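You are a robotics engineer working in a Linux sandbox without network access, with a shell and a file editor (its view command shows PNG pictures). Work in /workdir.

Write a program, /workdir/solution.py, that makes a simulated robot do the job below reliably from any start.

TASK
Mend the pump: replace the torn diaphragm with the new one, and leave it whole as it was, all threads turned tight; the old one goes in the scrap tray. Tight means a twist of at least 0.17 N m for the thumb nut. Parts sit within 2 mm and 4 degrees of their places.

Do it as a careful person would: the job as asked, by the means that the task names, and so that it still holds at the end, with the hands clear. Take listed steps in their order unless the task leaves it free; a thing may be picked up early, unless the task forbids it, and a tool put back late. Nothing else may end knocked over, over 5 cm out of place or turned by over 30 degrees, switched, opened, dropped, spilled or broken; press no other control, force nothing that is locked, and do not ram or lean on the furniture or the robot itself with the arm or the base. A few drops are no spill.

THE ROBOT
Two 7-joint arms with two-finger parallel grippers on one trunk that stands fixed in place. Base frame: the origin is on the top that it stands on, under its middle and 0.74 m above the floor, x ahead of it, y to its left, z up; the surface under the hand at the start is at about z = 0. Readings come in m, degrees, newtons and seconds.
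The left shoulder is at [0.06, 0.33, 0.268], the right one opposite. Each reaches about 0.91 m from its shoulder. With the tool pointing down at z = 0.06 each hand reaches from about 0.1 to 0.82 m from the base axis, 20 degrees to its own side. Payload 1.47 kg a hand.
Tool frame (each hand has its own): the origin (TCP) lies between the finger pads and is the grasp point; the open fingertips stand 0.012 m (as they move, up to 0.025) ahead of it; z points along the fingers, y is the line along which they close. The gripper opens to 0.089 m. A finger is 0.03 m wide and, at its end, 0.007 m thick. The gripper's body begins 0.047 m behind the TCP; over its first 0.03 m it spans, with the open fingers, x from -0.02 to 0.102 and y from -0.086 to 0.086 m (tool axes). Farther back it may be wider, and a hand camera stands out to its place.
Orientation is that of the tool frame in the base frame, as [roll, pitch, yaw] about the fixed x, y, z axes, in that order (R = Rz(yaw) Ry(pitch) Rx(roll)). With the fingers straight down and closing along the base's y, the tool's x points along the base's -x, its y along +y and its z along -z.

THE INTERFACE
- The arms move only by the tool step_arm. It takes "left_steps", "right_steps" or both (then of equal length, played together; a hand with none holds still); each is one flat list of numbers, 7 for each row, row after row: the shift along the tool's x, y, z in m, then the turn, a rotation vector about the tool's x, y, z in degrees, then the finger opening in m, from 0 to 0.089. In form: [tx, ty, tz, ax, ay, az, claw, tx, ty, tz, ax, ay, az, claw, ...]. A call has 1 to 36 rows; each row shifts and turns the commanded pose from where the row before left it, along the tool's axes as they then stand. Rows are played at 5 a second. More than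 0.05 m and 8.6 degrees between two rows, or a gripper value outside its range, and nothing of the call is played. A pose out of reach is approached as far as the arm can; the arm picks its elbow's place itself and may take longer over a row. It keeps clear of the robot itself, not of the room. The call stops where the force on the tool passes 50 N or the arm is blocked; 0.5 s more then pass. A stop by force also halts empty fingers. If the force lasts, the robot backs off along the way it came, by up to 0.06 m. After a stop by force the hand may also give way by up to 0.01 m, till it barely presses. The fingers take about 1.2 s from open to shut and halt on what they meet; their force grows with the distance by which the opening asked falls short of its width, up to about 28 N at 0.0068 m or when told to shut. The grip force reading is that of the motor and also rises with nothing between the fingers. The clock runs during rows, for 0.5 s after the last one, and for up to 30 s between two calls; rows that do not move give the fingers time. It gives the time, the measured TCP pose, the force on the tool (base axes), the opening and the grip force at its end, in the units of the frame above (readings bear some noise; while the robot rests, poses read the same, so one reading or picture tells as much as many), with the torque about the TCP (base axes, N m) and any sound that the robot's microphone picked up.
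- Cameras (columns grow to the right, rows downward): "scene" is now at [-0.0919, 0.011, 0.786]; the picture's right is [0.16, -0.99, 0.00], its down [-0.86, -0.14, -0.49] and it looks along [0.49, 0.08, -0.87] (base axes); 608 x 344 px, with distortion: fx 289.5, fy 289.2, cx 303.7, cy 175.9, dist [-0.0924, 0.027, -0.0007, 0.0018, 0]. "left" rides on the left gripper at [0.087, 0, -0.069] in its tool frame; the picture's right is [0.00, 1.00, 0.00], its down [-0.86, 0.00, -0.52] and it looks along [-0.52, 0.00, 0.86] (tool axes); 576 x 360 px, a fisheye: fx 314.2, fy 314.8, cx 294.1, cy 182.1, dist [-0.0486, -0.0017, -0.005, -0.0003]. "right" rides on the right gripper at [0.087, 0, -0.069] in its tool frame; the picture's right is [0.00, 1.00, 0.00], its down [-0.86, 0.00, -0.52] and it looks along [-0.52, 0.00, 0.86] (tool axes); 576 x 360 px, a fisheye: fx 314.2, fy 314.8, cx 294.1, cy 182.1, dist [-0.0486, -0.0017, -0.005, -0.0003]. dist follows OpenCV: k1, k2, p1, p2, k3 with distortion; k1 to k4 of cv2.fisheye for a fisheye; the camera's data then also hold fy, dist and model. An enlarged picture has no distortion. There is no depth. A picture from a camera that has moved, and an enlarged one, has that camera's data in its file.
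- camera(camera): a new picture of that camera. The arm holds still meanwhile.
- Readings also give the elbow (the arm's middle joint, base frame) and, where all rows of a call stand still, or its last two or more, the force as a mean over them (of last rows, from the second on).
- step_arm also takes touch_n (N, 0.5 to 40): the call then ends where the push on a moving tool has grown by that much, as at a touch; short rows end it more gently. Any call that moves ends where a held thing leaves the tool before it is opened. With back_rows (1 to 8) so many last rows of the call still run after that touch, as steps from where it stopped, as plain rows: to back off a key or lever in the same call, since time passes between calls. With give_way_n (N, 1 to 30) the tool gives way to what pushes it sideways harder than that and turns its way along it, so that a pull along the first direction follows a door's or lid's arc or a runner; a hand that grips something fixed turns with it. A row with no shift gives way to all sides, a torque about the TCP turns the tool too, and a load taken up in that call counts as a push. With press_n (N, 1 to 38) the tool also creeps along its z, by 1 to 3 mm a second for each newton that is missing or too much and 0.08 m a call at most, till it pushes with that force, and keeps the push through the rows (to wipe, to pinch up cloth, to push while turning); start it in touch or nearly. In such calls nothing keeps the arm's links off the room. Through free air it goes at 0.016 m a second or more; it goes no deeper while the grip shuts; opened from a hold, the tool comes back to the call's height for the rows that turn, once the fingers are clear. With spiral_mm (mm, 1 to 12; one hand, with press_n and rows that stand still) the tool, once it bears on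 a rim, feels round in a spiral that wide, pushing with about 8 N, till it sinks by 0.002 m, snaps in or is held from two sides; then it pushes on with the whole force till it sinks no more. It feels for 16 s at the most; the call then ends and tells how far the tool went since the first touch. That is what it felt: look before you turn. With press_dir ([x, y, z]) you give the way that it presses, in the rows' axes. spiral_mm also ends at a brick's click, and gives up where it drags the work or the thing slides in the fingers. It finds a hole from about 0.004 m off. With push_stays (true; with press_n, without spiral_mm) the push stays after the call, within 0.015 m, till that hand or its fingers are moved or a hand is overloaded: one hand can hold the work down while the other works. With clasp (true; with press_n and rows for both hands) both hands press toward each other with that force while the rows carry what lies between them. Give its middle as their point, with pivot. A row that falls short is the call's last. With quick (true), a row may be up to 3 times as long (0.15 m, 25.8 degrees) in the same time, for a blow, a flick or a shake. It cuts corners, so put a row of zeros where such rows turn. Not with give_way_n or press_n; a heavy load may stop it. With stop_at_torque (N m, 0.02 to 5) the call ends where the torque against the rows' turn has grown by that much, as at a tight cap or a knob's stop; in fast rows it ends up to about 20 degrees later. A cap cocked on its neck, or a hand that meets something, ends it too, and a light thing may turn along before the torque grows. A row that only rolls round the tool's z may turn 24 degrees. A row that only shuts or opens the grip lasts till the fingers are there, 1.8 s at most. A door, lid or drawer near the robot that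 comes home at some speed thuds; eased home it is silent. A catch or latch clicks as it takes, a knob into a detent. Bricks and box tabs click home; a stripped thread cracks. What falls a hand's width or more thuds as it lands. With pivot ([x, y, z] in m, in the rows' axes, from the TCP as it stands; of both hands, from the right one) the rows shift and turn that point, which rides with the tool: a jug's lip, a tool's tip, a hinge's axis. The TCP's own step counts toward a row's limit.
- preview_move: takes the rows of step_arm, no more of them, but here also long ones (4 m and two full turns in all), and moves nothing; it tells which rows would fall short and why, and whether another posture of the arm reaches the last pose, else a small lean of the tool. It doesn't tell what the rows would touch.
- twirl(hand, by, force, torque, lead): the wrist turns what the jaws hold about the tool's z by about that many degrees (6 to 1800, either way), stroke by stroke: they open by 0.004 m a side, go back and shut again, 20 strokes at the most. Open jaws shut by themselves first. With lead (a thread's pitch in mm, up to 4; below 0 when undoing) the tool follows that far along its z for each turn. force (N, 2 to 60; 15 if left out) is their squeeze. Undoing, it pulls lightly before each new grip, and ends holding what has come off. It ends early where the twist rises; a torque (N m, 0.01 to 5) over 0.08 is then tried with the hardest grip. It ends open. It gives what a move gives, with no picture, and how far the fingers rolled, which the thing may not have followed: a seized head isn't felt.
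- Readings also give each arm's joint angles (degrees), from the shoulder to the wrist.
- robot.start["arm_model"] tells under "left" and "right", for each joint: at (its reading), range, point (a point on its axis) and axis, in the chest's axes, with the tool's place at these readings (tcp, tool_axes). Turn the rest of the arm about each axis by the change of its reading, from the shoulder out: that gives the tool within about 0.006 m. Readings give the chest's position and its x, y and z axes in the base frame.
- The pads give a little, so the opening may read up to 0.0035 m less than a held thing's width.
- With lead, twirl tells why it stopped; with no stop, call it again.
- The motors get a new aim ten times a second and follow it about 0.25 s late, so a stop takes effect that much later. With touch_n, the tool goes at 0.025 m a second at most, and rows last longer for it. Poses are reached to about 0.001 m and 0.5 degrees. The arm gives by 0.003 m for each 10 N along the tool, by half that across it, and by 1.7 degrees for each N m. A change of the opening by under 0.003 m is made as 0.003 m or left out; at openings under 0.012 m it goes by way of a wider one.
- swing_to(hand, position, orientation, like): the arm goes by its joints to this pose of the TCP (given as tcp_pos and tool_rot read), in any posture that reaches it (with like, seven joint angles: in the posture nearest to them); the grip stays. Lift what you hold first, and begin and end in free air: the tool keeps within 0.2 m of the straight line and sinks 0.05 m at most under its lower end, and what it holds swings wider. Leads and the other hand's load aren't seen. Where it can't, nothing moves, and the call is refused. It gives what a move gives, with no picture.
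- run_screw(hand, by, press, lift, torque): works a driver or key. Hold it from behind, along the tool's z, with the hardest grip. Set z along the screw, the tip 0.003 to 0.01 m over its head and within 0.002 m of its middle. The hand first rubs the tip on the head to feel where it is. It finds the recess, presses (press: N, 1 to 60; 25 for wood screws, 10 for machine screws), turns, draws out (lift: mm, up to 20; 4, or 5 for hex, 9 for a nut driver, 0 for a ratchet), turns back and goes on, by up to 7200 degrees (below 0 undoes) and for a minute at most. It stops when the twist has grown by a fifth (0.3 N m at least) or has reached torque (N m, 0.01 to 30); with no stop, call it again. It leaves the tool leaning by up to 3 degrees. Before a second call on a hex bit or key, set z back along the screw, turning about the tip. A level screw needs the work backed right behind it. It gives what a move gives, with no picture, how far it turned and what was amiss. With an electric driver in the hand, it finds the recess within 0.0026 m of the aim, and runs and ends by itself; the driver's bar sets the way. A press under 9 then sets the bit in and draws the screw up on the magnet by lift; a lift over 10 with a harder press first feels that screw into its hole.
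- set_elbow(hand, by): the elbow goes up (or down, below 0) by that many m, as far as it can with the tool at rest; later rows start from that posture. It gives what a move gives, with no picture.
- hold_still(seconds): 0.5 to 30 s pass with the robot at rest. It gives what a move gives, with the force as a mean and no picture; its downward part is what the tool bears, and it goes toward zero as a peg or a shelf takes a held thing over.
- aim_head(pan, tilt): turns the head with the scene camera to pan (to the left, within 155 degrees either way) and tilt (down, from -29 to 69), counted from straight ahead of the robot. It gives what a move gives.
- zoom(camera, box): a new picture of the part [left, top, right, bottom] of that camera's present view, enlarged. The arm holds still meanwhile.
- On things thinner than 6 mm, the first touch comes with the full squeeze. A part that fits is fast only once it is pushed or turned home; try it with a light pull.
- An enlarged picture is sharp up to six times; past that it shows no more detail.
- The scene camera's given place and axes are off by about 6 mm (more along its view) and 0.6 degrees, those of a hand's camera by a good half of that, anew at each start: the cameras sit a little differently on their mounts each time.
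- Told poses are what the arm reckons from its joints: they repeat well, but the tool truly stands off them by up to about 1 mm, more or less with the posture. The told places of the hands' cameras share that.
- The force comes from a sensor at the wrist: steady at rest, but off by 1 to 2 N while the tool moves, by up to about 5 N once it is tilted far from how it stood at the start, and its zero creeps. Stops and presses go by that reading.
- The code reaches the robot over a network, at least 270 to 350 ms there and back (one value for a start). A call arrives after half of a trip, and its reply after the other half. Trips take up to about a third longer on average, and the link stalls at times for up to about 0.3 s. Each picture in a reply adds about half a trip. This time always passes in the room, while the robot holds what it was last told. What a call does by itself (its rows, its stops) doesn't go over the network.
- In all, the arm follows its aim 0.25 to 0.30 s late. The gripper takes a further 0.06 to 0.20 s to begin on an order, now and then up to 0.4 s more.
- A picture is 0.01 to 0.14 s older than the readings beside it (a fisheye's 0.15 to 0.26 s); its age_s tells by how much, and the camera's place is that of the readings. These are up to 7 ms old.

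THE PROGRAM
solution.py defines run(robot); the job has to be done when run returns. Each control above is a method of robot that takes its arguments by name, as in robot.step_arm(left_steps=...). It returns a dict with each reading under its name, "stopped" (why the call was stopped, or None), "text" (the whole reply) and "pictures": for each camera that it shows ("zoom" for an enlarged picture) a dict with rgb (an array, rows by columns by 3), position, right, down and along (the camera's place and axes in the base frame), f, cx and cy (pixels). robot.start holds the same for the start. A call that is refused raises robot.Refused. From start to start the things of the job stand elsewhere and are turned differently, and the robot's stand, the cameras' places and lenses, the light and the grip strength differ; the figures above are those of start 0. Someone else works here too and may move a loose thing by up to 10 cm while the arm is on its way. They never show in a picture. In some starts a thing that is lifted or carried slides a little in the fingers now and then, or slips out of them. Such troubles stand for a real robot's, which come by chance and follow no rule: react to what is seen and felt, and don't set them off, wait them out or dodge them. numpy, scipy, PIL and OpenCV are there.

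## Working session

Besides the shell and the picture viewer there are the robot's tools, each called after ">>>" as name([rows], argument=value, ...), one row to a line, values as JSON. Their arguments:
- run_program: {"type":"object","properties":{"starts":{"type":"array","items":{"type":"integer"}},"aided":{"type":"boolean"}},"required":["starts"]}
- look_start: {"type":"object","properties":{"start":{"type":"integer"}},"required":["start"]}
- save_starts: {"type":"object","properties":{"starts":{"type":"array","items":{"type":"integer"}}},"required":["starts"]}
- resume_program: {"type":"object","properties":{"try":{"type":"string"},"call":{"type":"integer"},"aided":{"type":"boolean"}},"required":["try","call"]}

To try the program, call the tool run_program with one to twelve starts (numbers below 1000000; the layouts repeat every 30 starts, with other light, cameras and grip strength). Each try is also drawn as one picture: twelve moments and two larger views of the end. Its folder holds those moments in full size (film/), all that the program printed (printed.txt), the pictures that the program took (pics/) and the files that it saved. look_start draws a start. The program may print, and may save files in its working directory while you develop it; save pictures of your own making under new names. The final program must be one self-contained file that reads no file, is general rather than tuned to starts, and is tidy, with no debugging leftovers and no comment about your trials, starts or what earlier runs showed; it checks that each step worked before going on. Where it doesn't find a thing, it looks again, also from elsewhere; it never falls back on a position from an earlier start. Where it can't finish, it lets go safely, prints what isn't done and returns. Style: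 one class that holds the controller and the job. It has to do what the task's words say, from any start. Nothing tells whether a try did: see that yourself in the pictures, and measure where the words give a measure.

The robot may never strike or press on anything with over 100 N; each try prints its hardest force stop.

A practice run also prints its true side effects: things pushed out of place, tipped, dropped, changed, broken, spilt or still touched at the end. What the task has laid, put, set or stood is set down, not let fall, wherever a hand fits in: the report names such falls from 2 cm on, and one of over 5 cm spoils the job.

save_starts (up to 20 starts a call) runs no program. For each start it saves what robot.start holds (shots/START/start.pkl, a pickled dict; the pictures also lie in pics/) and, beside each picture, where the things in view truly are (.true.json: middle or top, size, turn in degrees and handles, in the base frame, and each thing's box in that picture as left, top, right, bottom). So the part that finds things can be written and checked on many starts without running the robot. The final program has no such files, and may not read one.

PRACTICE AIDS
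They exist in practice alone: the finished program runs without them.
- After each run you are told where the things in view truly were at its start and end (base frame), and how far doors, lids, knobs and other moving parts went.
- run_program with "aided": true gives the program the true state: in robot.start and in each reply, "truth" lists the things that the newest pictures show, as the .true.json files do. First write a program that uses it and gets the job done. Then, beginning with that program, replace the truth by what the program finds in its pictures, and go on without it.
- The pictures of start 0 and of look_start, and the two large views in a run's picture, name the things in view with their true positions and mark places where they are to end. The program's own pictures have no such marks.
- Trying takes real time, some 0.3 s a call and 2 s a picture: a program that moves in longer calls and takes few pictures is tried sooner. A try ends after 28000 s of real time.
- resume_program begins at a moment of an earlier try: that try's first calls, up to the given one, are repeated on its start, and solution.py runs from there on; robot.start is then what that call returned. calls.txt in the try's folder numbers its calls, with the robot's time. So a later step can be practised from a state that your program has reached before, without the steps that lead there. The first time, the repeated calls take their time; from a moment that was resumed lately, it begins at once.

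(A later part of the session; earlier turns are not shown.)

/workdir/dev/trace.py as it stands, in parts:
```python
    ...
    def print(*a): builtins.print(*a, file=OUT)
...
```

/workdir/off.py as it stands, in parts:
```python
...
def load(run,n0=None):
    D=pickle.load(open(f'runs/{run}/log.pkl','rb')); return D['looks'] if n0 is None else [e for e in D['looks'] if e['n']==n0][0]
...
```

View /workdir/pics/a.png

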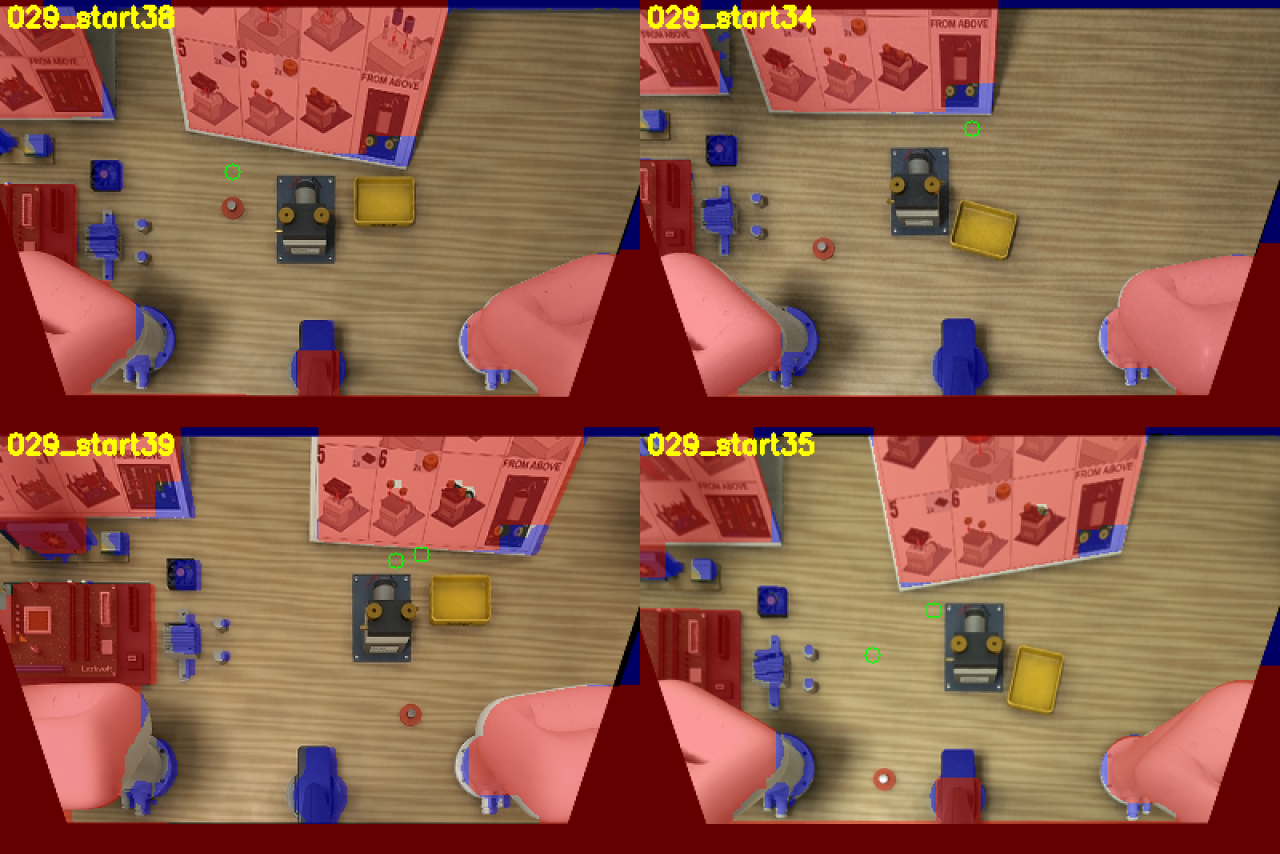

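```bash
cd /workdir && show(){ awk "/$2/{p=1} p" runs/$1/trace.txt | grep -v checkpoint | sed -e 's/STOP stopped in row \([0-9]*\) ([a-z]* hand): \(.\{0,50\}\).*/STOP \1 \2/' -e 's/ F\[[^]]*\] Tz[-0-9.]*//' | awk '/travel</ && !/STOP|reach/ {next} {print}' | cut -c1-${4:-200} | head -$3; }; echo 35; show 029_start35 "CHAOS drop of second" 30; echo 34; show 029_start34 "CHAOS drop of pump head" 30; echo 39; show 029_start39 "=== step 8" 36 ; echo 33; show 029_start33 "=== step 8" 44 170
```

```text
35
### CHAOS drop of second thumb nut in step 2 at call 123
123  277.4 l travel<carry_over<put_on_bench (248.6 78.4 126.8 y60.2 t0.5) g0.0/22 w112  STOP CHAOS 
### The second thumb nut has left the fingers.
124  279.2 l jaws<let_go<still_held (248.5 78.3 126.6 y60.2 t0.5) g39.9/0 w112   
127 look likely_places<search<take valve_pla(248 -30 60 y-90 t0) pump_head(248 -30 79 y-90 t0) thumb_nut(273 162 8 y-37 t0)
131 look examine<search<take thumb_nut(273 162 8 y-37 t0)
134 look examine<search<take thumb_nut(273 162 8 y-37 t0)
137 look examine<search<take thumb_nut(273 162 8 y-37 t0)
140 look examine<search<take thumb_nut(273 162 8 y-37 t0)
      recognise second thumb nut views 4 near [275. 162.  23.] False  [8.4s]
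144 look likely_places<search<take new_diaph(42 137 7 y-87 t0) valve_pla(248 -30 60 y-90 t0) pump_head(248 -30 79 y-90 t0) thumb_nut(356 49 8 y39 t180) thumb_nut(273 162 8 y-37 t0)
148 look examine<search<take scrap_tra(225 -142 11 y168 t0)
151 look examine<search<take scrap_tra(225 -142 11 y168 t0)
154 look examine<search<take scrap_tra(225 -142 11 y168 t0)
157 look examine<search<take scrap_tra(225 -142 11 y168 t0)
      recognise second thumb nut views 4 near [ 266. -120.   12.] False  [8.2s]
161 look likely_places<search<take new_diaph(42 137 7 y-87 t0) valve_pla(248 -30 60 y-90 t0) pump_head(248 -30 79 y-90 t0) thumb_nut(356 49 8 y39 t180) thumb_nut(273 162 8 y-37 t0) scrap_tra(225 -142 
164 look likely_places<search<take new_diaph(42 137 7 y-87 t0) valve_pla(248 -30 60 y-90 t0) pump_head(248 -30 79 y-90 t0) thumb_nut(356 49 8 y39 t180) thumb_nut(273 162 8 y-37 t0) scrap_tra(225 -142 
168 look likely_places<search<take new_diaph(42 137 7 y-87 t0) valve_pla(248 -30 60 y-90 t0) pump_head(248 -30 79 y-90 t0) thumb_nut(356 49 8 y39 t180) thumb_nut(273 162 8 y-37 t0)
172 look likely_places<search<take new_diaph(42 137 7 y-87 t0) valve_pla(248 -30 60 y-90 t0) pump_head(248 -30 79 y-90 t0) thumb_nut(356 49 8 y39 t180) thumb_nut(273 162 8 y-37 t0) scrap_tra(225 -142 
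### Stopped: could not find the second thumb nut. Not done: take off the second thumb nut; take off the pump head; take off the valve plate; lay the torn diaphragm in the tray; fit the new diaphragm; 
173  386.2 l jaws<give_up (248.7 78.6 250.1 y-109.9 t0.4) g88.9/0 w-76   
34
### CHAOS drop of pump head in step 3 at call 167
167  360.4 r travel<carry_over<put_on_bench (329.5 14.5 149.3 y89.7 t0.4) g0.0/22 w37  STOP CHAOS 
### The pump head has left the fingers.
168  362.4 r jaws<let_go<still_held (329.5 14.5 149.2 y89.7 t0.4) g73.4/0 w37   
171 look likely_places<search<take valve_pla(298 70 60 y-90 t0) pump_valv(298 82 72 y-90 t0) pump_valv(298 59 72 y-90 t0)
175 look examine<search<take valve_pla(298 70 60 y-90 t0) pump_head(459 -23 27 y-71 t90) pump_valv(298 82 72 y-90 t0) pump_valv(298 59 72 y-90 t0)
178 look examine<search<take valve_pla(298 70 60 y-90 t0) pump_head(459 -23 27 y-71 t90) pump_valv(298 82 72 y-90 t0) pump_valv(298 59 72 y-90 t0)
      recognise pump head views 2 near [383.  42.  13.] False  [9.2s]
182 look likely_places<search<take new_diaph(234 255 7 y70 t0) valve_pla(298 70 60 y-90 t0) pump_head(459 -23 27 y-71 t90) pump_valv(298 82 72 y-90 t0) pump_valv(298 59 72 y-90 t0) thumb_nut(298 178 8
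186 look likely_places<search<take new_diaph(234 255 7 y70 t0) valve_pla(298 70 60 y-90 t0) pump_head(459 -23 27 y-71 t90) pump_valv(298 82 72 y-90 t0) pump_valv(298 59 72 y-90 t0) thumb_nut(298 178 8
191 look examine<search<take valve_pla(298 70 60 y-90 t0) pump_valv(298 82 72 y-90 t0) pump_valv(298 59 72 y-90 t0)
194 look examine<search<take valve_pla(298 70 60 y-90 t0) pump_valv(298 82 72 y-90 t0) pump_valv(298 59 72 y-90 t0)
197 look examine<search<take valve_pla(298 70 60 y-90 t0) pump_valv(298 82 72 y-90 t0) pump_valv(298 59 72 y-90 t0)
      recognise pump head views 3 near [314.  24.  13.] False  [12.7s]
201 look likely_places<search<take new_diaph(234 255 7 y70 t0) valve_pla(298 70 60 y-90 t0) pump_head(459 -23 27 y-71 t90) pump_valv(298 82 72 y-90 t0) pump_valv(298 59 72 y-90 t0) thumb_nut(298 178 8
205 look examine<search<take valve_pla(298 70 60 y-90 t0) pump_valv(298 82 72 y-90 t0) pump_valv(298 59 72 y-90 t0)
208 look examine<search<take valve_pla(298 70 60 y-90 t0) pump_valv(298 82 72 y-90 t0) pump_valv(298 59 72 y-90 t0)
      recognise pump head views 2 near [380. 114.  13.] False  [8.6s]
212 look likely_places<search<take new_diaph(234 255 7 y70 t0) valve_pla(298 70 60 y-90 t0) pump_head(459 -23 27 y-71 t90) pump_valv(298 82 72 y-90 t0) pump_valv(298 59 72 y-90 t0) thumb_nut(298 178 8
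216 look likely_places<search<take new_diaph(234 255 7 y70 t0) valve_pla(298 70 60 y-90 t0) pump_head(459 -23 27 y-71 t90) pump_valv(298 82 72 y-90 t0) pump_valv(298 59 72 y-90 t0) thumb_nut(298 178 8
### Stopped: could not find the pump head. Not done: take off the pump head; take off the valve plate; lay the torn diaphragm in the tray; fit the new diaphragm; fit the valve plate; fit the pump head
217  500.1 r jaws<give_up (329.5 14.6 250.3 y109.9 t0.2) g88.6/0 w58   
39
=== step 8
358 look check_valves<fit_head new_diaph(298 -131 53 y133 t0) valve_pla(298 -130 60 y-90 t0)
      home_in first valve (296.6 -143.7 64.0 y0.0 t0.0) -> (298.1 -145.0 64.0 y0.0 t0.0) a=0.16 [0.0s]
      find first valve False  [0.0s]
      find second valve False  [0.0s]
362 look examine<search<check_valves new_diaph(298 -131 53 y133 t0) valve_pla(298 -130 60 y-90 t0)
365 look examine<search<check_valves new_diaph(298 -131 53 y133 t0) valve_pla(298 -130 60 y-90 t0)
368 look examine<search<check_valves new_diaph(298 -131 53 y133 t0) valve_pla(298 -130 60 y-90 t0)
371 look examine<search<check_valves new_diaph(298 -131 53 y133 t0) valve_pla(298 -130 60 y-90 t0)
      recognise first valve views 4 near [ 298. -141.   80.] False  [16.6s]
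374 look likely_places<search<check_valves new_diaph(298 -131 53 y133 t0) valve_pla(298 -130 60 y-90 t0) thumb_nut(201 -94 8 y139 t0)
378 look likely_places<search<check_valves new_diaph(298 -131 53 y133 t0) valve_pla(298 -130 60 y-90 t0) pump_head(202 26 9 y-91 t0) pump_valv(448 -145 7 y-84 t90) pump_valv(462 -193 7 y160 t90) thumb
382 look likely_places<search<check_valves new_diaph(298 -131 53 y133 t0) valve_pla(298 -130 60 y-90 t0) pump_head(202 26 9 y-91 t0) thumb_nut(298 -23 8 y51 t0) thumb_nut(201 -94 8 y139 t0) torn_diap(
385 look likely_places<search<check_valves new_diaph(298 -131 53 y133 t0) valve_pla(298 -130 60 y-90 t0) pump_head(202 26 9 y-91 t0) pump_valv(448 -145 7 y-84 t90) pump_valv(462 -193 7 y160 t90) thumb
389 look likely_places<search<check_valves new_diaph(298 -131 53 y133 t0) valve_pla(298 -130 60 y-90 t0) pump_head(202 26 9 y-91 t0) pump_valv(448 -145 7 y-84 t90) pump_valv(462 -193 7 y160 t90) thumb
393 look likely_places<search<check_valves new_diaph(298 -131 53 y133 t0) valve_pla(298 -130 60 y-90 t0) pump_head(202 26 9 y-91 t0) pump_valv(448 -145 7 y-84 t90) pump_valv(462 -193 7 y160 t90) thumb
### Stopped: could not find the first valve. Not done: fit the pump head; screw on the first thumb nut; screw on the second thumb nut
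394  915.8 l jaws<give_up (298.2 -140.7 250.1 y-110.3 t0.1) g88.7/0 w-53   hardest press of base, trunk or arm so far: 48 N | stops so far: 1
33
=== step 8
300 look check_valves<fit_head new_diaph(249 20 53 y-67 t0) valve_pla(249 20 60 y-90 t0) pump_valv(250 10 74 y-159 t42)
      home_in first valve (249.9 5.7 64.0 y0.0 t0.0) -> (250.5 6.3 64.0 y0.0 t0.0) a=0.22 [0.0s]
      find first valve False  [0.0s]
      home_in second valve (248.3 28.7 64.0 y0.0 t0.0) -> (248.4 30.3 64.0 y0.0 t0.0) a=0.17 [0.0s]
      find second valve False  [0.0s]
304 look examine<search<check_valves new_diaph(249 20 53 y-67 t0) valve_pla(249 20 60 y-90 t0) pump_valv(250 10 74 y-159 t42)
307 look examine<search<check_valves new_diaph(249 20 53 y-67 t0) valve_pla(249 20 60 y-90 t0) pump_valv(250 10 74 y-159 t42)
310 look examine<search<check_valves new_diaph(249 20 53 y-67 t0) valve_pla(249 20 60 y-90 t0) pump_valv(250 10 74 y-159 t42)
313 look examine<search<check_valves new_diaph(249 20 53 y-67 t0) valve_pla(249 20 60 y-90 t0) pump_valv(250 10 74 y-159 t42)
      recognise first valve views 4 near [248.   8.  80.] True ('(247.3 5.7 67.5 y60.9 t40.6)', array([251.,  10.,  74.])) [19.9s]
      grips first valve 11 above (254.4 10.5 101.0 y56.3 t174.5) c=3.34 above (256.7 14.0 100.6 y57.3 t168.4) c=4.46 [0.6s]
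317  695.5 l reach_down<set_right<take (253.5 9.8 123.6 y56.1 t5.3) g30.0/0 w108   
318  697.9 l reach_down<set_right<take (255.0 10.4 101.0 y56.1 t5.3) g30.0/0 w110 {'touch_n': 5}  
319  700.1 l jaws<grasp<set_right (255.1 10.5 100.9 y56.2 t5.3) g14.0/28 w110   
      hold in_hand (-8.2 -0.7 33.6 y-0.3 t139.9) c=1.00 [0.0s]
320  702.9 l lift<draw_off<set_right (254.8 10.5 150.3 y56.2 t5.3) g14.0/28 w107 {'touch_n': 10}  
      free_place (284.2 175.9 0.0 y-89.8 t0.0) [1.4s]
325  716.0 l lower_onto<set_down<put_on_bench (283.8 191.1 37.1 y-89.9 t40.2) g14.0/28 w-105 {'touch_n': 4}  
326  718.6 l lower_onto<set_down<put_on_bench (284.3 190.9 31.6 y-90.0 t40.4) g14.0/28 w-107 {'touch_n': 4} STOP 8 the force on the tool changed by as much as was as
      lower_onto 0.7 mm [0.0s]
327  720.0 l jaws<let_go<set_down (284.3 190.9 31.5 y-90.0 t40.4) g29.6/0 w-107   
328  721.1 l jaws<let_go<take (284.3 190.9 31.5 y-90.0 t40.4) g29.6/0 w-107   
333 look likely_places<search<take pump_valv(285 176 8 y57 t0) thumb_nut(248 127 8 y113 t0)
337 look examine<search<take pump_valv(285 176 8 y57 t0)
340 look examine<search<take pump_valv(285 176 8 y57 t0)
      recognise first valve views 2 near [290. 177.   8.] True ('(284.9 176.0 0.0 y-0.0 t0.0)', array([285., 176.,   8.])) [10.7s]
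      grips first valve 456 above* (284.9 176.0 33.4 y-90.0 t180.0) c=0.02 above* (284.9 176.0 33.4 y-105.0 t180.0) c=0.04 [0.7s]
345 look take_from_bench<take<bring pump_valv(285 176 8 y57 t0)
      home_in first valve (284.9 176.0 0.0 y0.0 t0.0) -> (284.5 176.2 0.0 y0.0 t0.0) a=0.57 [0.0s]
      home_in first valve (282.3 166.4 0.0 y0.0 t0.0) -> (283.0 165.5 0.0 y0.0 t0.0) a=0.13 [0.0s]
      home_in first valve (288.4 166.4 0.0 y0.0 t0.0) -> (285.9 165.7 0.0 y0.0 t0.0) a=0.12 [0.0s]
      find first valve True (284.5 176.2 0.0 y0.0 t0.0) [0.1s]
346  767.3 l reach_down<take_from_bench<take (285.3 176.0 65.8 y-89.9 t0.1) g29.6/0 w-55   
347  770.0 l reach_down<take_from_bench<take (283.8 176.0 33.2 y-90.0 t0.1) g29.6/0 w-55 {'touch_n': 5}  
348  771.8 l jaws<grasp<take_from_bench (283.7 176.1 33.2 y-90.0 t0.1) g13.6/28 w-55   
350 look take_from_bench<take<bring pump_valv(284 176 8 y57 t0)
      home_in first valve (284.5 176.2 0.0 y0.0 t0.0) -> (283.4 176.4 0.0 y0.0 t0.0) a=0.46 [0.0s]
      hold in_hand (-0.2 0.2 33.2 y-90.0 t179.9) c=0.46 [0.0s]
355 look check_hold<line_up<put_in_pump new_diaph(249 20 53 y-67 t0) valve_pla(249 19 60 y-90 t0) pump_valv(249 8 120 y57 t0)
      check_hold True in_hand (-0.2 0.2 33.2 y-90.0 t179.9) a=0.46 [0.1s]
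356  782.0 l line_up<put_in_pump<bring (249.0 8.3 145.1 y-90.1 t0.2) g13.6/28 w-34   
357  785.1 l lower_onto<work_home<put_in_pump (248.3 7.9 104.3 y-90.6 t0.2) g13.6/28 w-33 {'touch_n': 4}  
358  788.2 l lower_onto<work_home<put_in_pump (248.4 7.8 97.1 y-90.6 t0.2) g13.6/28 w-33 {'touch_n': 4} STOP 11 the force on the tool changed by as much as was as
```

```bash
cd /workdir && ls runs/029_start27; sed -n '2,4p;376,378p;387p;414,415p' runs/029_start27/calls.txt | cut -c1-300; python - <<'E'
import pickle,zlib
D=pickle.load(open('runs/029_start27/log.pkl','rb'))
for n,c in D['checks'].items():
    s=pickle.loads(zlib.decompress(c))['state']; print(n,s['left_tcp_pos'],s['left_joint angles'],s['left_elbow'],s['right_tcp_pos'],s['right_joint angles'])
st=pickle.load(open('shots/27/start.pkl','rb')); print(st['arm_model']['left'])
E
```

```text
calls.txt
film
film.png
log.pkl
pics
printed.txt
solution.py
trace.txt
2 4.0 s step_arm
3 6.6 s step_arm
4 8.0 s step_arm
376 748.9 s preview_move
377 752.3 s step_arm
378 755.2 s step_arm
387 768.6 s step_arm
414 798.7 s step_arm
0 [0.3787, 0.0998, 0.3699] [48.8, -16.3, -10.7, 110.1, -3.0, 86.0, -141.3] [0.0459, 0.3611, 0.5639] [0.3292, -0.2117, 0.3881] [63.5, -39.2, -24.6, 120.4, -15.3, 96.0, -137.7]
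35 [0.2978, -0.0307, 0.1501] [-9.6, -2.8, 65.8, 131.9, 3.5, 49.4, -104.6] [0.075, 0.2842, 0.5622] [0.3304, -0.4195, 0.3487] [63.8, -65.9, -39.8, 125.7, -38.2, 109.4, -79.8]
78 [0.2846, -0.0559, 0.1502] [29.9, 1.6, 30.0, 129.0, -0.9, 49.7, 116.7] [0.093, 0.2812, 0.5601] [0.3304, -0.4195, 0.3487] [63.7, -65.8, -39.8, 125.7, -38.1, 109.3, -79.8]
109 [0.2117, -0.0781, 0.1499] [17.7, -1.2, 51.7, 131.5, 1.6, 49.0, -135.4] [0.0732, 0.283, 0.5621] [0.3304, -0.4195, 0.3487] [63.7, -65.8, -39.8, 125.7, -38.1, 109.3, -79.8]
122 [0.1896, 0.0205, 0.0254] [72.0, 7.6, -23.9, 170.3, 136.0, 60.2, -175.2] [0.1068, 0.2537, 0.5521] [0.3304, -0.4195, 0.3487] [63.7, -65.8, -39.8, 125.7, -38.1, 109.3, -79.9]
160 [0.1919, 0.01, 0.3417] [175.4, -21.9, -85.5, 96.0, 157.5, -85.0, 48.9] [0.169, 0.2861, 0.5421] [0.3304, -0.4196, 0.3487] [63.6, -65.7, -39.8, 125.7, -38.1, 109.3, -79.9]
166 [0.1856, 0.0145, 0.0606] [174.7, -14.1, -86.9, 154.1, 105.6, -23.2, 94.9] [0.1329, 0.2841, 0.5531] [0.3304, -0.4195, 0.3487] [63.6, -65.7, -39.8, 125.7, -38.1, 109.3, -79.9]
212 [0.3302, 0.4186, 0.3526] [82.6, -41.0, -57.9, 109.2, 145.6, -94.9, 99.0] [0.0821, 0.5049, 0.5068] [0.2013, -0.018, 0.0295] [89.5, 1.6, -23.6, 155.1, 1.6, 23.7, -85.5]
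256 [0.3302, 0.4186, 0.3526] [82.5, -40.9, -57.9, 109.2, 145.6, -94.9, 98.9] [0.0821, 0.5049, 0.508] [0.2983, 0.0496, 0.1497] [33.8, 2.1, 24.2, 128.4, -1.1, 50.0, -71.3]
273 [0.3302, 0.4186, 0.3527] [82.5, -40.9, -57.9, 109.2, 145.7, -94.9, 98.9] [0.0821, 0.5049, 0.508] [0.2812, 0.0449, 0.15] [34.3, -0.7, 25.1, 131.4, 0.5, 49.3, 135.7]
290 [0.3302, 0.4186, 0.3526] [82.5, -40.8, -58.0, 109.2, 145.7, -94.8, 98.8] [0.0821, 0.5049, 0.508] [0.1522, -0.081, 0.0261] [4.0, 9.5, 23.2, 166.9, 83.1, 57.0, -174.0]
325 [0.3302, 0.4186, 0.3527] [82.4, -40.7, -58.0, 109.2, 145.8, -94.8, 98.7] [0.0821, 0.5039, 0.508] [0.2987, 0.078, 0.0294] [10.4, 30.4, 49.1, 126.3, -37.6, 38.4, -3.6]
338 [0.3302, 0.4186, 0.3526] [82.4, -40.7, -58.0, 109.2, 145.8, -94.8, 98.7] [0.0821, 0.5039, 0.508] [0.19, 0.0789, 0.0259] [-48.3, -27.8, 123.0, 135.0, 41.3, 36.5, -47.1]
351 [0.3302, 0.4186, 0.3527] [82.4, -40.7, -58.0, 109.2, 145.8, -94.8, 98.6] [0.082, 0.504, 0.5079] [0.3937, 0.114, 0.0286] [10.7, 44.7, 48.4, 105.7, -43.3, 49.7, -69.6]
372 [0.3302, 0.4186, 0.3526] [82.3, -40.6, -58.0, 109.2, 145.8, -94.7, 98.6] [0.0811, 0.504, 0.5091] [0.3654, -0.1747, 0.1503] [-15.2, -24.6, 41.5, 148.8, 20.6, 51.8, -79.3]
{'at': [48.79, -16.29, -10.71, 110.07, -3.02, 85.96, -141.28], 'range': [[-175.0, 175.0], [-116.0, 118.0], [-175.0, 175.0], [-3.0, 181.0], [-175.0, 175.0], [-95.0, 178.0], [-175.0, 175.0]], 'point': [[0.06, 0.33, 0.0], [0.06, 0.33, 0.0], [0.0058, 0.3918, 0.2813], [0.0458, 0.361, 0.2957], [0.3192, 0.1471, 0.3488], [0.3192, 0.1471, 0.3488], [0.3785, 0.0996, 0.2518]], 'axis': [[0.0, 0.0, -1.0], [0.7523, 0.6588, 0.0], [0.1848, -0.211, -0.9599], [0.6216, 0.7816, -0.0521], [-0.7784, 0.6238, 0.0705], [0.6254, 0.7803, 0.0005], [-0.0002, -0.0004, 1.0]], 'slides': [False, False, False, False, False, False, False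], 'tcp': [0.3786, 0.0997, 0.102], 'tool_axes': [[-1.0, -0.0001, -0.0002], [-0.0001, 1.0, 0.0004], [0.0002, 0.0004, -1.0]]}
```

```bash
cd /workdir && grep -l "hardest press" runs/*/trace.txt; n=$(grep -n "hardest press" runs/029_start39/trace.txt | head -1 | cut -d: -f1); sed -n "$((n-12)),$((n+3))p" runs/029_start39/trace.txt | cut -c1-420; echo; grep -c "out of reach" runs/02[479]*/trace.txt runs/018*/trace.txt 2>/dev/null | grep -v ":0"; python - <<'E'
import pickle,zlib,glob,numpy as np
for r in sorted(glob.glob('runs/02[479]_*')):
    D=pickle.load(open(r+'/log.pkl','rb'))
    out=[]
    for n,c in D.get('checks',{}).items():
        s=pickle.loads(zlib.decompress(c))['state']
        for h in('left','right'):
            j=s[h+'_joint angles']
            if abs(j[4])>70 or j[5]<15 or abs(j[0])>110 or abs(j[2])>110: out.append('%d%s%s%s'%(n,h[0],(np.array(s[h+'_tcp_pos'])*1e3).round().astype(int).tolist(),np.round(j[:6]).astype(int).tolist()))
    print(r[5:],len(out),*out[:3])
E
```

```text
runs/029_start39/trace.txt
197  447.4 r travel<hover<set_right (393.9 -66.2 64.9 y-141.1 t12.5) F[0.0, 0.0, 0.0] Tz0.01 g74.1/0 w-141   
198  448.6 r reach_down<set_right<take (392.7 -66.2 65.1 y-141.1 t12.4) F[0.0, -0.1, 0.1] Tz0.03 g74.1/0 w-141   
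199  451.1 r reach_down<set_right<take (393.5 -65.9 35.5 y-140.6 t12.5) F[0.1, -0.2, 0.2] Tz0.02 g74.1/0 w-141 {'touch_n': 5}  
200  453.4 r jaws<grasp<set_right (393.7 -65.6 35.8 y-140.6 t12.5) F[0.1, -0.1, 0.4] Tz0.01 g54.4/28 w-141   
      hold in_hand (-19.2 -0.5 8.0 y-89.6 t9.9) c=1.00 [0.0s]
201  458.9 r lift<draw_off<set_right (393.7 -65.4 150.0 y-140.6 t12.4) F[0.0, -0.1, -0.8] Tz0.02 g54.4/27 w-143 {'touch_n': 10}  
    checkpoint 201 step 4
202  460.4 r travel<hand_over<set_right (393.5 -65.5 219.9 y-140.7 t12.6) F[0.3, 0.0, -0.9] Tz0.01 g54.4/27 w-145   
203  468.6 r travel<hand_over<set_right (339.1 -9.1 220.6 y56.8 t75.2) F[1.8, 0.5, -0.7] Tz0.26 g54.4/27 w106   
204  470.7 r travel<hand_over<set_right (330.6 0.7 220.5 y89.8 t90.0) F[1.9, 0.6, -1.1] Tz0.29 g54.4/28 w154   
205  474.8 l travel<hand_over<set_right (330.1 95.4 350.2 y-89.8 t100.0) F[1.6, -1.0, 0.3] Tz-0.16 g74.1/0 w-67   
206  477.5 l travel<hand_over<set_right (329.2 95.7 165.7 y-89.7 t100.0) F[1.8, -1.4, 0.4] Tz-0.19 g74.1/0 w-96   
207  482.2 l hand_over<set_right<take (328.8 45.2 175.2 y-89.8 t99.6) F[1.7, -1.2, 0.2] Tz-0.19 g74.1/0 w-97 {'touch_n': 5} STOP stopped in row 16 (left hand): the arm was blocked (forearm on something outside); the commanded pose is now the measured one the left forearm leant on something, up to 52 N | hardest press of base, trunk or arm so far: 48 N | stops so far: 1
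208  483.3 l jaws<withdraw<hand_over (328.8 45.2 175.1 y-89.7 t99.6) F[1.7, -1.4, 0.2] Tz-0.19 g74.1/0 w-97   hardest press of base, trunk or arm so far: 48 N | stops so far: 1
209  485.4 l withdraw<hand_over<set_right (328.2 163.2 155.7 y-89.7 t99.6) F[1.7, -1.5, 0.1] Tz-0.18 g74.1/0 w-101   hardest press of base, trunk or arm so far: 48 N | stops so far: 1
210  487.7 l travel<rest<withdraw (328.9 163.9 349.8 y-89.6 t99.4) F[1.7, -1.2, 0.4] Tz-0.18 g74.1/0 w-75   hardest press of base, trunk or arm so far: 48 N | stops so far: 1

runs/024_start22/trace.txt:1
runs/027_start28/trace.txt:1
runs/029_start27/trace.txt:30
runs/029_start38/trace.txt:3
024_start16 0
024_start17 8 36l[331, 420, 351][-114, 67, 140, 125, -39, 111] 80l[331, 420, 351][-114, 67, 140, 125, -39, 111] 137l[331, 420, 351][-114, 67, 140, 125, -39, 111]
024_start18 4 324l[249, -31, 148][-63, 10, 126, 137, -10, 49] 348l[248, -30, 150][-84, 7, 146, 137, -5, 49] 350l[248, -30, 150][-84, 7, 146, 137, -5, 49]
024_start19 1 205r[254, 50, 150][116, -4, -52, 133, -4, 49]
024_start20 10 36l[299, -80, 150][-61, -13, 118, 122, 15, 52] 107l[331, 419, 348][-115, 66, 140, 125, -39, 110] 120l[331, 419, 348][-115, 66, 140, 125, -39, 110]
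024_start21 2 330l[248, 20, 150][-69, 23, 129, 145, -22, 52] 345l[354, -122, 150][-77, -28, 127, 106, 25, 59]
024_start22 2 213l[394, 135, 30][-66, -54, 98, 140, 70, 58] 374l[306, -117, 150][-68, -21, 124, 114, 21, 56]
024_start23 7 237r[394, -174, 26][121, -42, -101, 144, -63, 47] 259r[377, -84, 150][117, -29, -75, 136, -34, 57] 272r[178, 29, 30][122, 10, -47, 148, 16, 26]
027_start24 0
027_start26 0
027_start27 0
027_start28 0
027_start29 11 134r[336, 184, 150][-73, -42, 120, 93, 39, 68] 145r[401, 198, 320][-101, -42, 134, 51, 29, 96] 151r[384, 217, 150][-89, -47, 131, 77, 36, 72]
027_start30 0
027_start31 0
027_start32 0
029_start27 13 122l[190, 20, 25][72, 8, -24, 170, 136, 60] 160l[192, 10, 342][175, -22, -86, 96, 158, -85] 166l[186, 14, 61][175, -14, -87, 154, 106, -23]
029_start33 1 328l[284, 191, 32][78, -38, -90, 177, 8, 12]
029_start34 0
029_start35 0
029_start36 3 112r[239, 147, 150][121, 21, -56, 114, 21, 55] 137l[248, 78, 34][-27, -58, 89, 154, 74, 61] 170l[248, 78, 30][-28, -60, 90, 154, 76, 63]
029_start37 6 190r[258, -100, 35][113, -18, -70, 163, -60, 28] 290r[328, -421, 352][132, 41, -161, 129, 12, 90] 313r[328, -421, 352][132, 41, -161, 129, 12, 90]
029_start38 0
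029_start39 26 36l[330, 421, 350][-110, 71, 140, 125, -42, 114] 79l[330, 421, 350][-110, 71, 140, 125, -42, 114] 112l[330, 421, 350][-110, 71, 140, 125, -42, 114]
```

```bash
cd /workdir && ls runs/029_start39/film; ls runs/029_start39/pics | awk -F_ '$1>=200 && $1<=216' | tr '\n' ' '; sed -n '208,232p' <(grep -v checkpoint runs/029_start39/trace.txt | awk '/^20[0-9] /{p=1} p' | cut -c1-150) | head -0; awk '/^207 /{p=1} p' runs/029_start39/trace.txt | grep -v checkpoint | sed -e 's/ F\[[^]]*\] Tz[-0-9.]*//' -e 's/hardest press.*//' | cut -c1-160 | sed -n '4,22p'
```

```text
00_0s.png
01_46s.png
02_83s.png
03_109s.png
04_164s.png
05_232s.png
06_324s.png
07_459s.png
08_632s.png
09_742s.png
10_871s.png
11_923s.png
210  487.7 l travel<rest<withdraw (328.9 163.9 349.8 y-89.6 t99.4) g74.1/0 w-75   
211  491.2 l travel<rest<withdraw (327.6 162.8 350.0 y-89.8 t0.4) g74.1/0 w-37   
212  493.9 l travel<rest<withdraw (329.6 420.8 350.7 y-109.8 t0.0) g74.1/0 w-78   
      hold in_hand (-19.0 -0.0 8.2 y-89.6 t9.8) c=1.00 [0.0s]
      free_place (435.6 94.0 41.4 y-60.2 t130.2) [0.9s]
214  498.4 r travel<carry_over<put_on_bench (330.5 0.4 220.4 y89.5 t0.2) g54.4/27 w68   
215  506.4 r travel<carry_over<put_on_bench (417.8 84.2 220.1 y-149.7 t40.1) g54.4/28 w-151   
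216  508.4 r travel<carry_over<put_on_bench (417.7 84.3 74.6 y-149.7 t39.8) g54.4/28 w-132   
217  511.3 r lower_onto<set_down<put_on_bench (418.4 83.7 41.5 y-150.4 t40.0) g54.4/28 w-127 {'touch_n': 4}  
218  514.0 r lower_onto<set_down<put_on_bench (418.7 83.7 37.1 y-150.4 t40.1) g54.4/28 w-127 {'touch_n': 4} STOP stopped in row 9 (right hand): the force on the
      lower_onto 1.7 mm [0.0s]
219  515.5 r jaws<let_go<set_down (418.7 83.7 37.0 y-150.4 t40.0) g74.1/0 w-127   
220  516.7 r jaws<let_go<take (418.7 83.7 37.0 y-150.4 t40.0) g74.1/0 w-127   
221  519.2 r travel<likely_places<search (418.5 84.3 250.2 y-150.3 t40.0) g88.7/0 w-158   
222  521.5 r travel<likely_places<search (418.3 84.4 249.8 y-150.3 t0.4) g88.7/0 w-172   
223  522.8 r travel<likely_places<search (359.2 92.3 250.5 y-150.5 t0.6) g88.7/0 w-174   
225 look likely_places<search<take 
226  533.7 r travel<examine<search (445.3 101.5 249.8 y134.7 t0.3) g88.7/0 w96   
227  535.2 r travel<examine<search (452.1 101.9 250.1 y158.6 t0.3) g88.7/0 w120   
```

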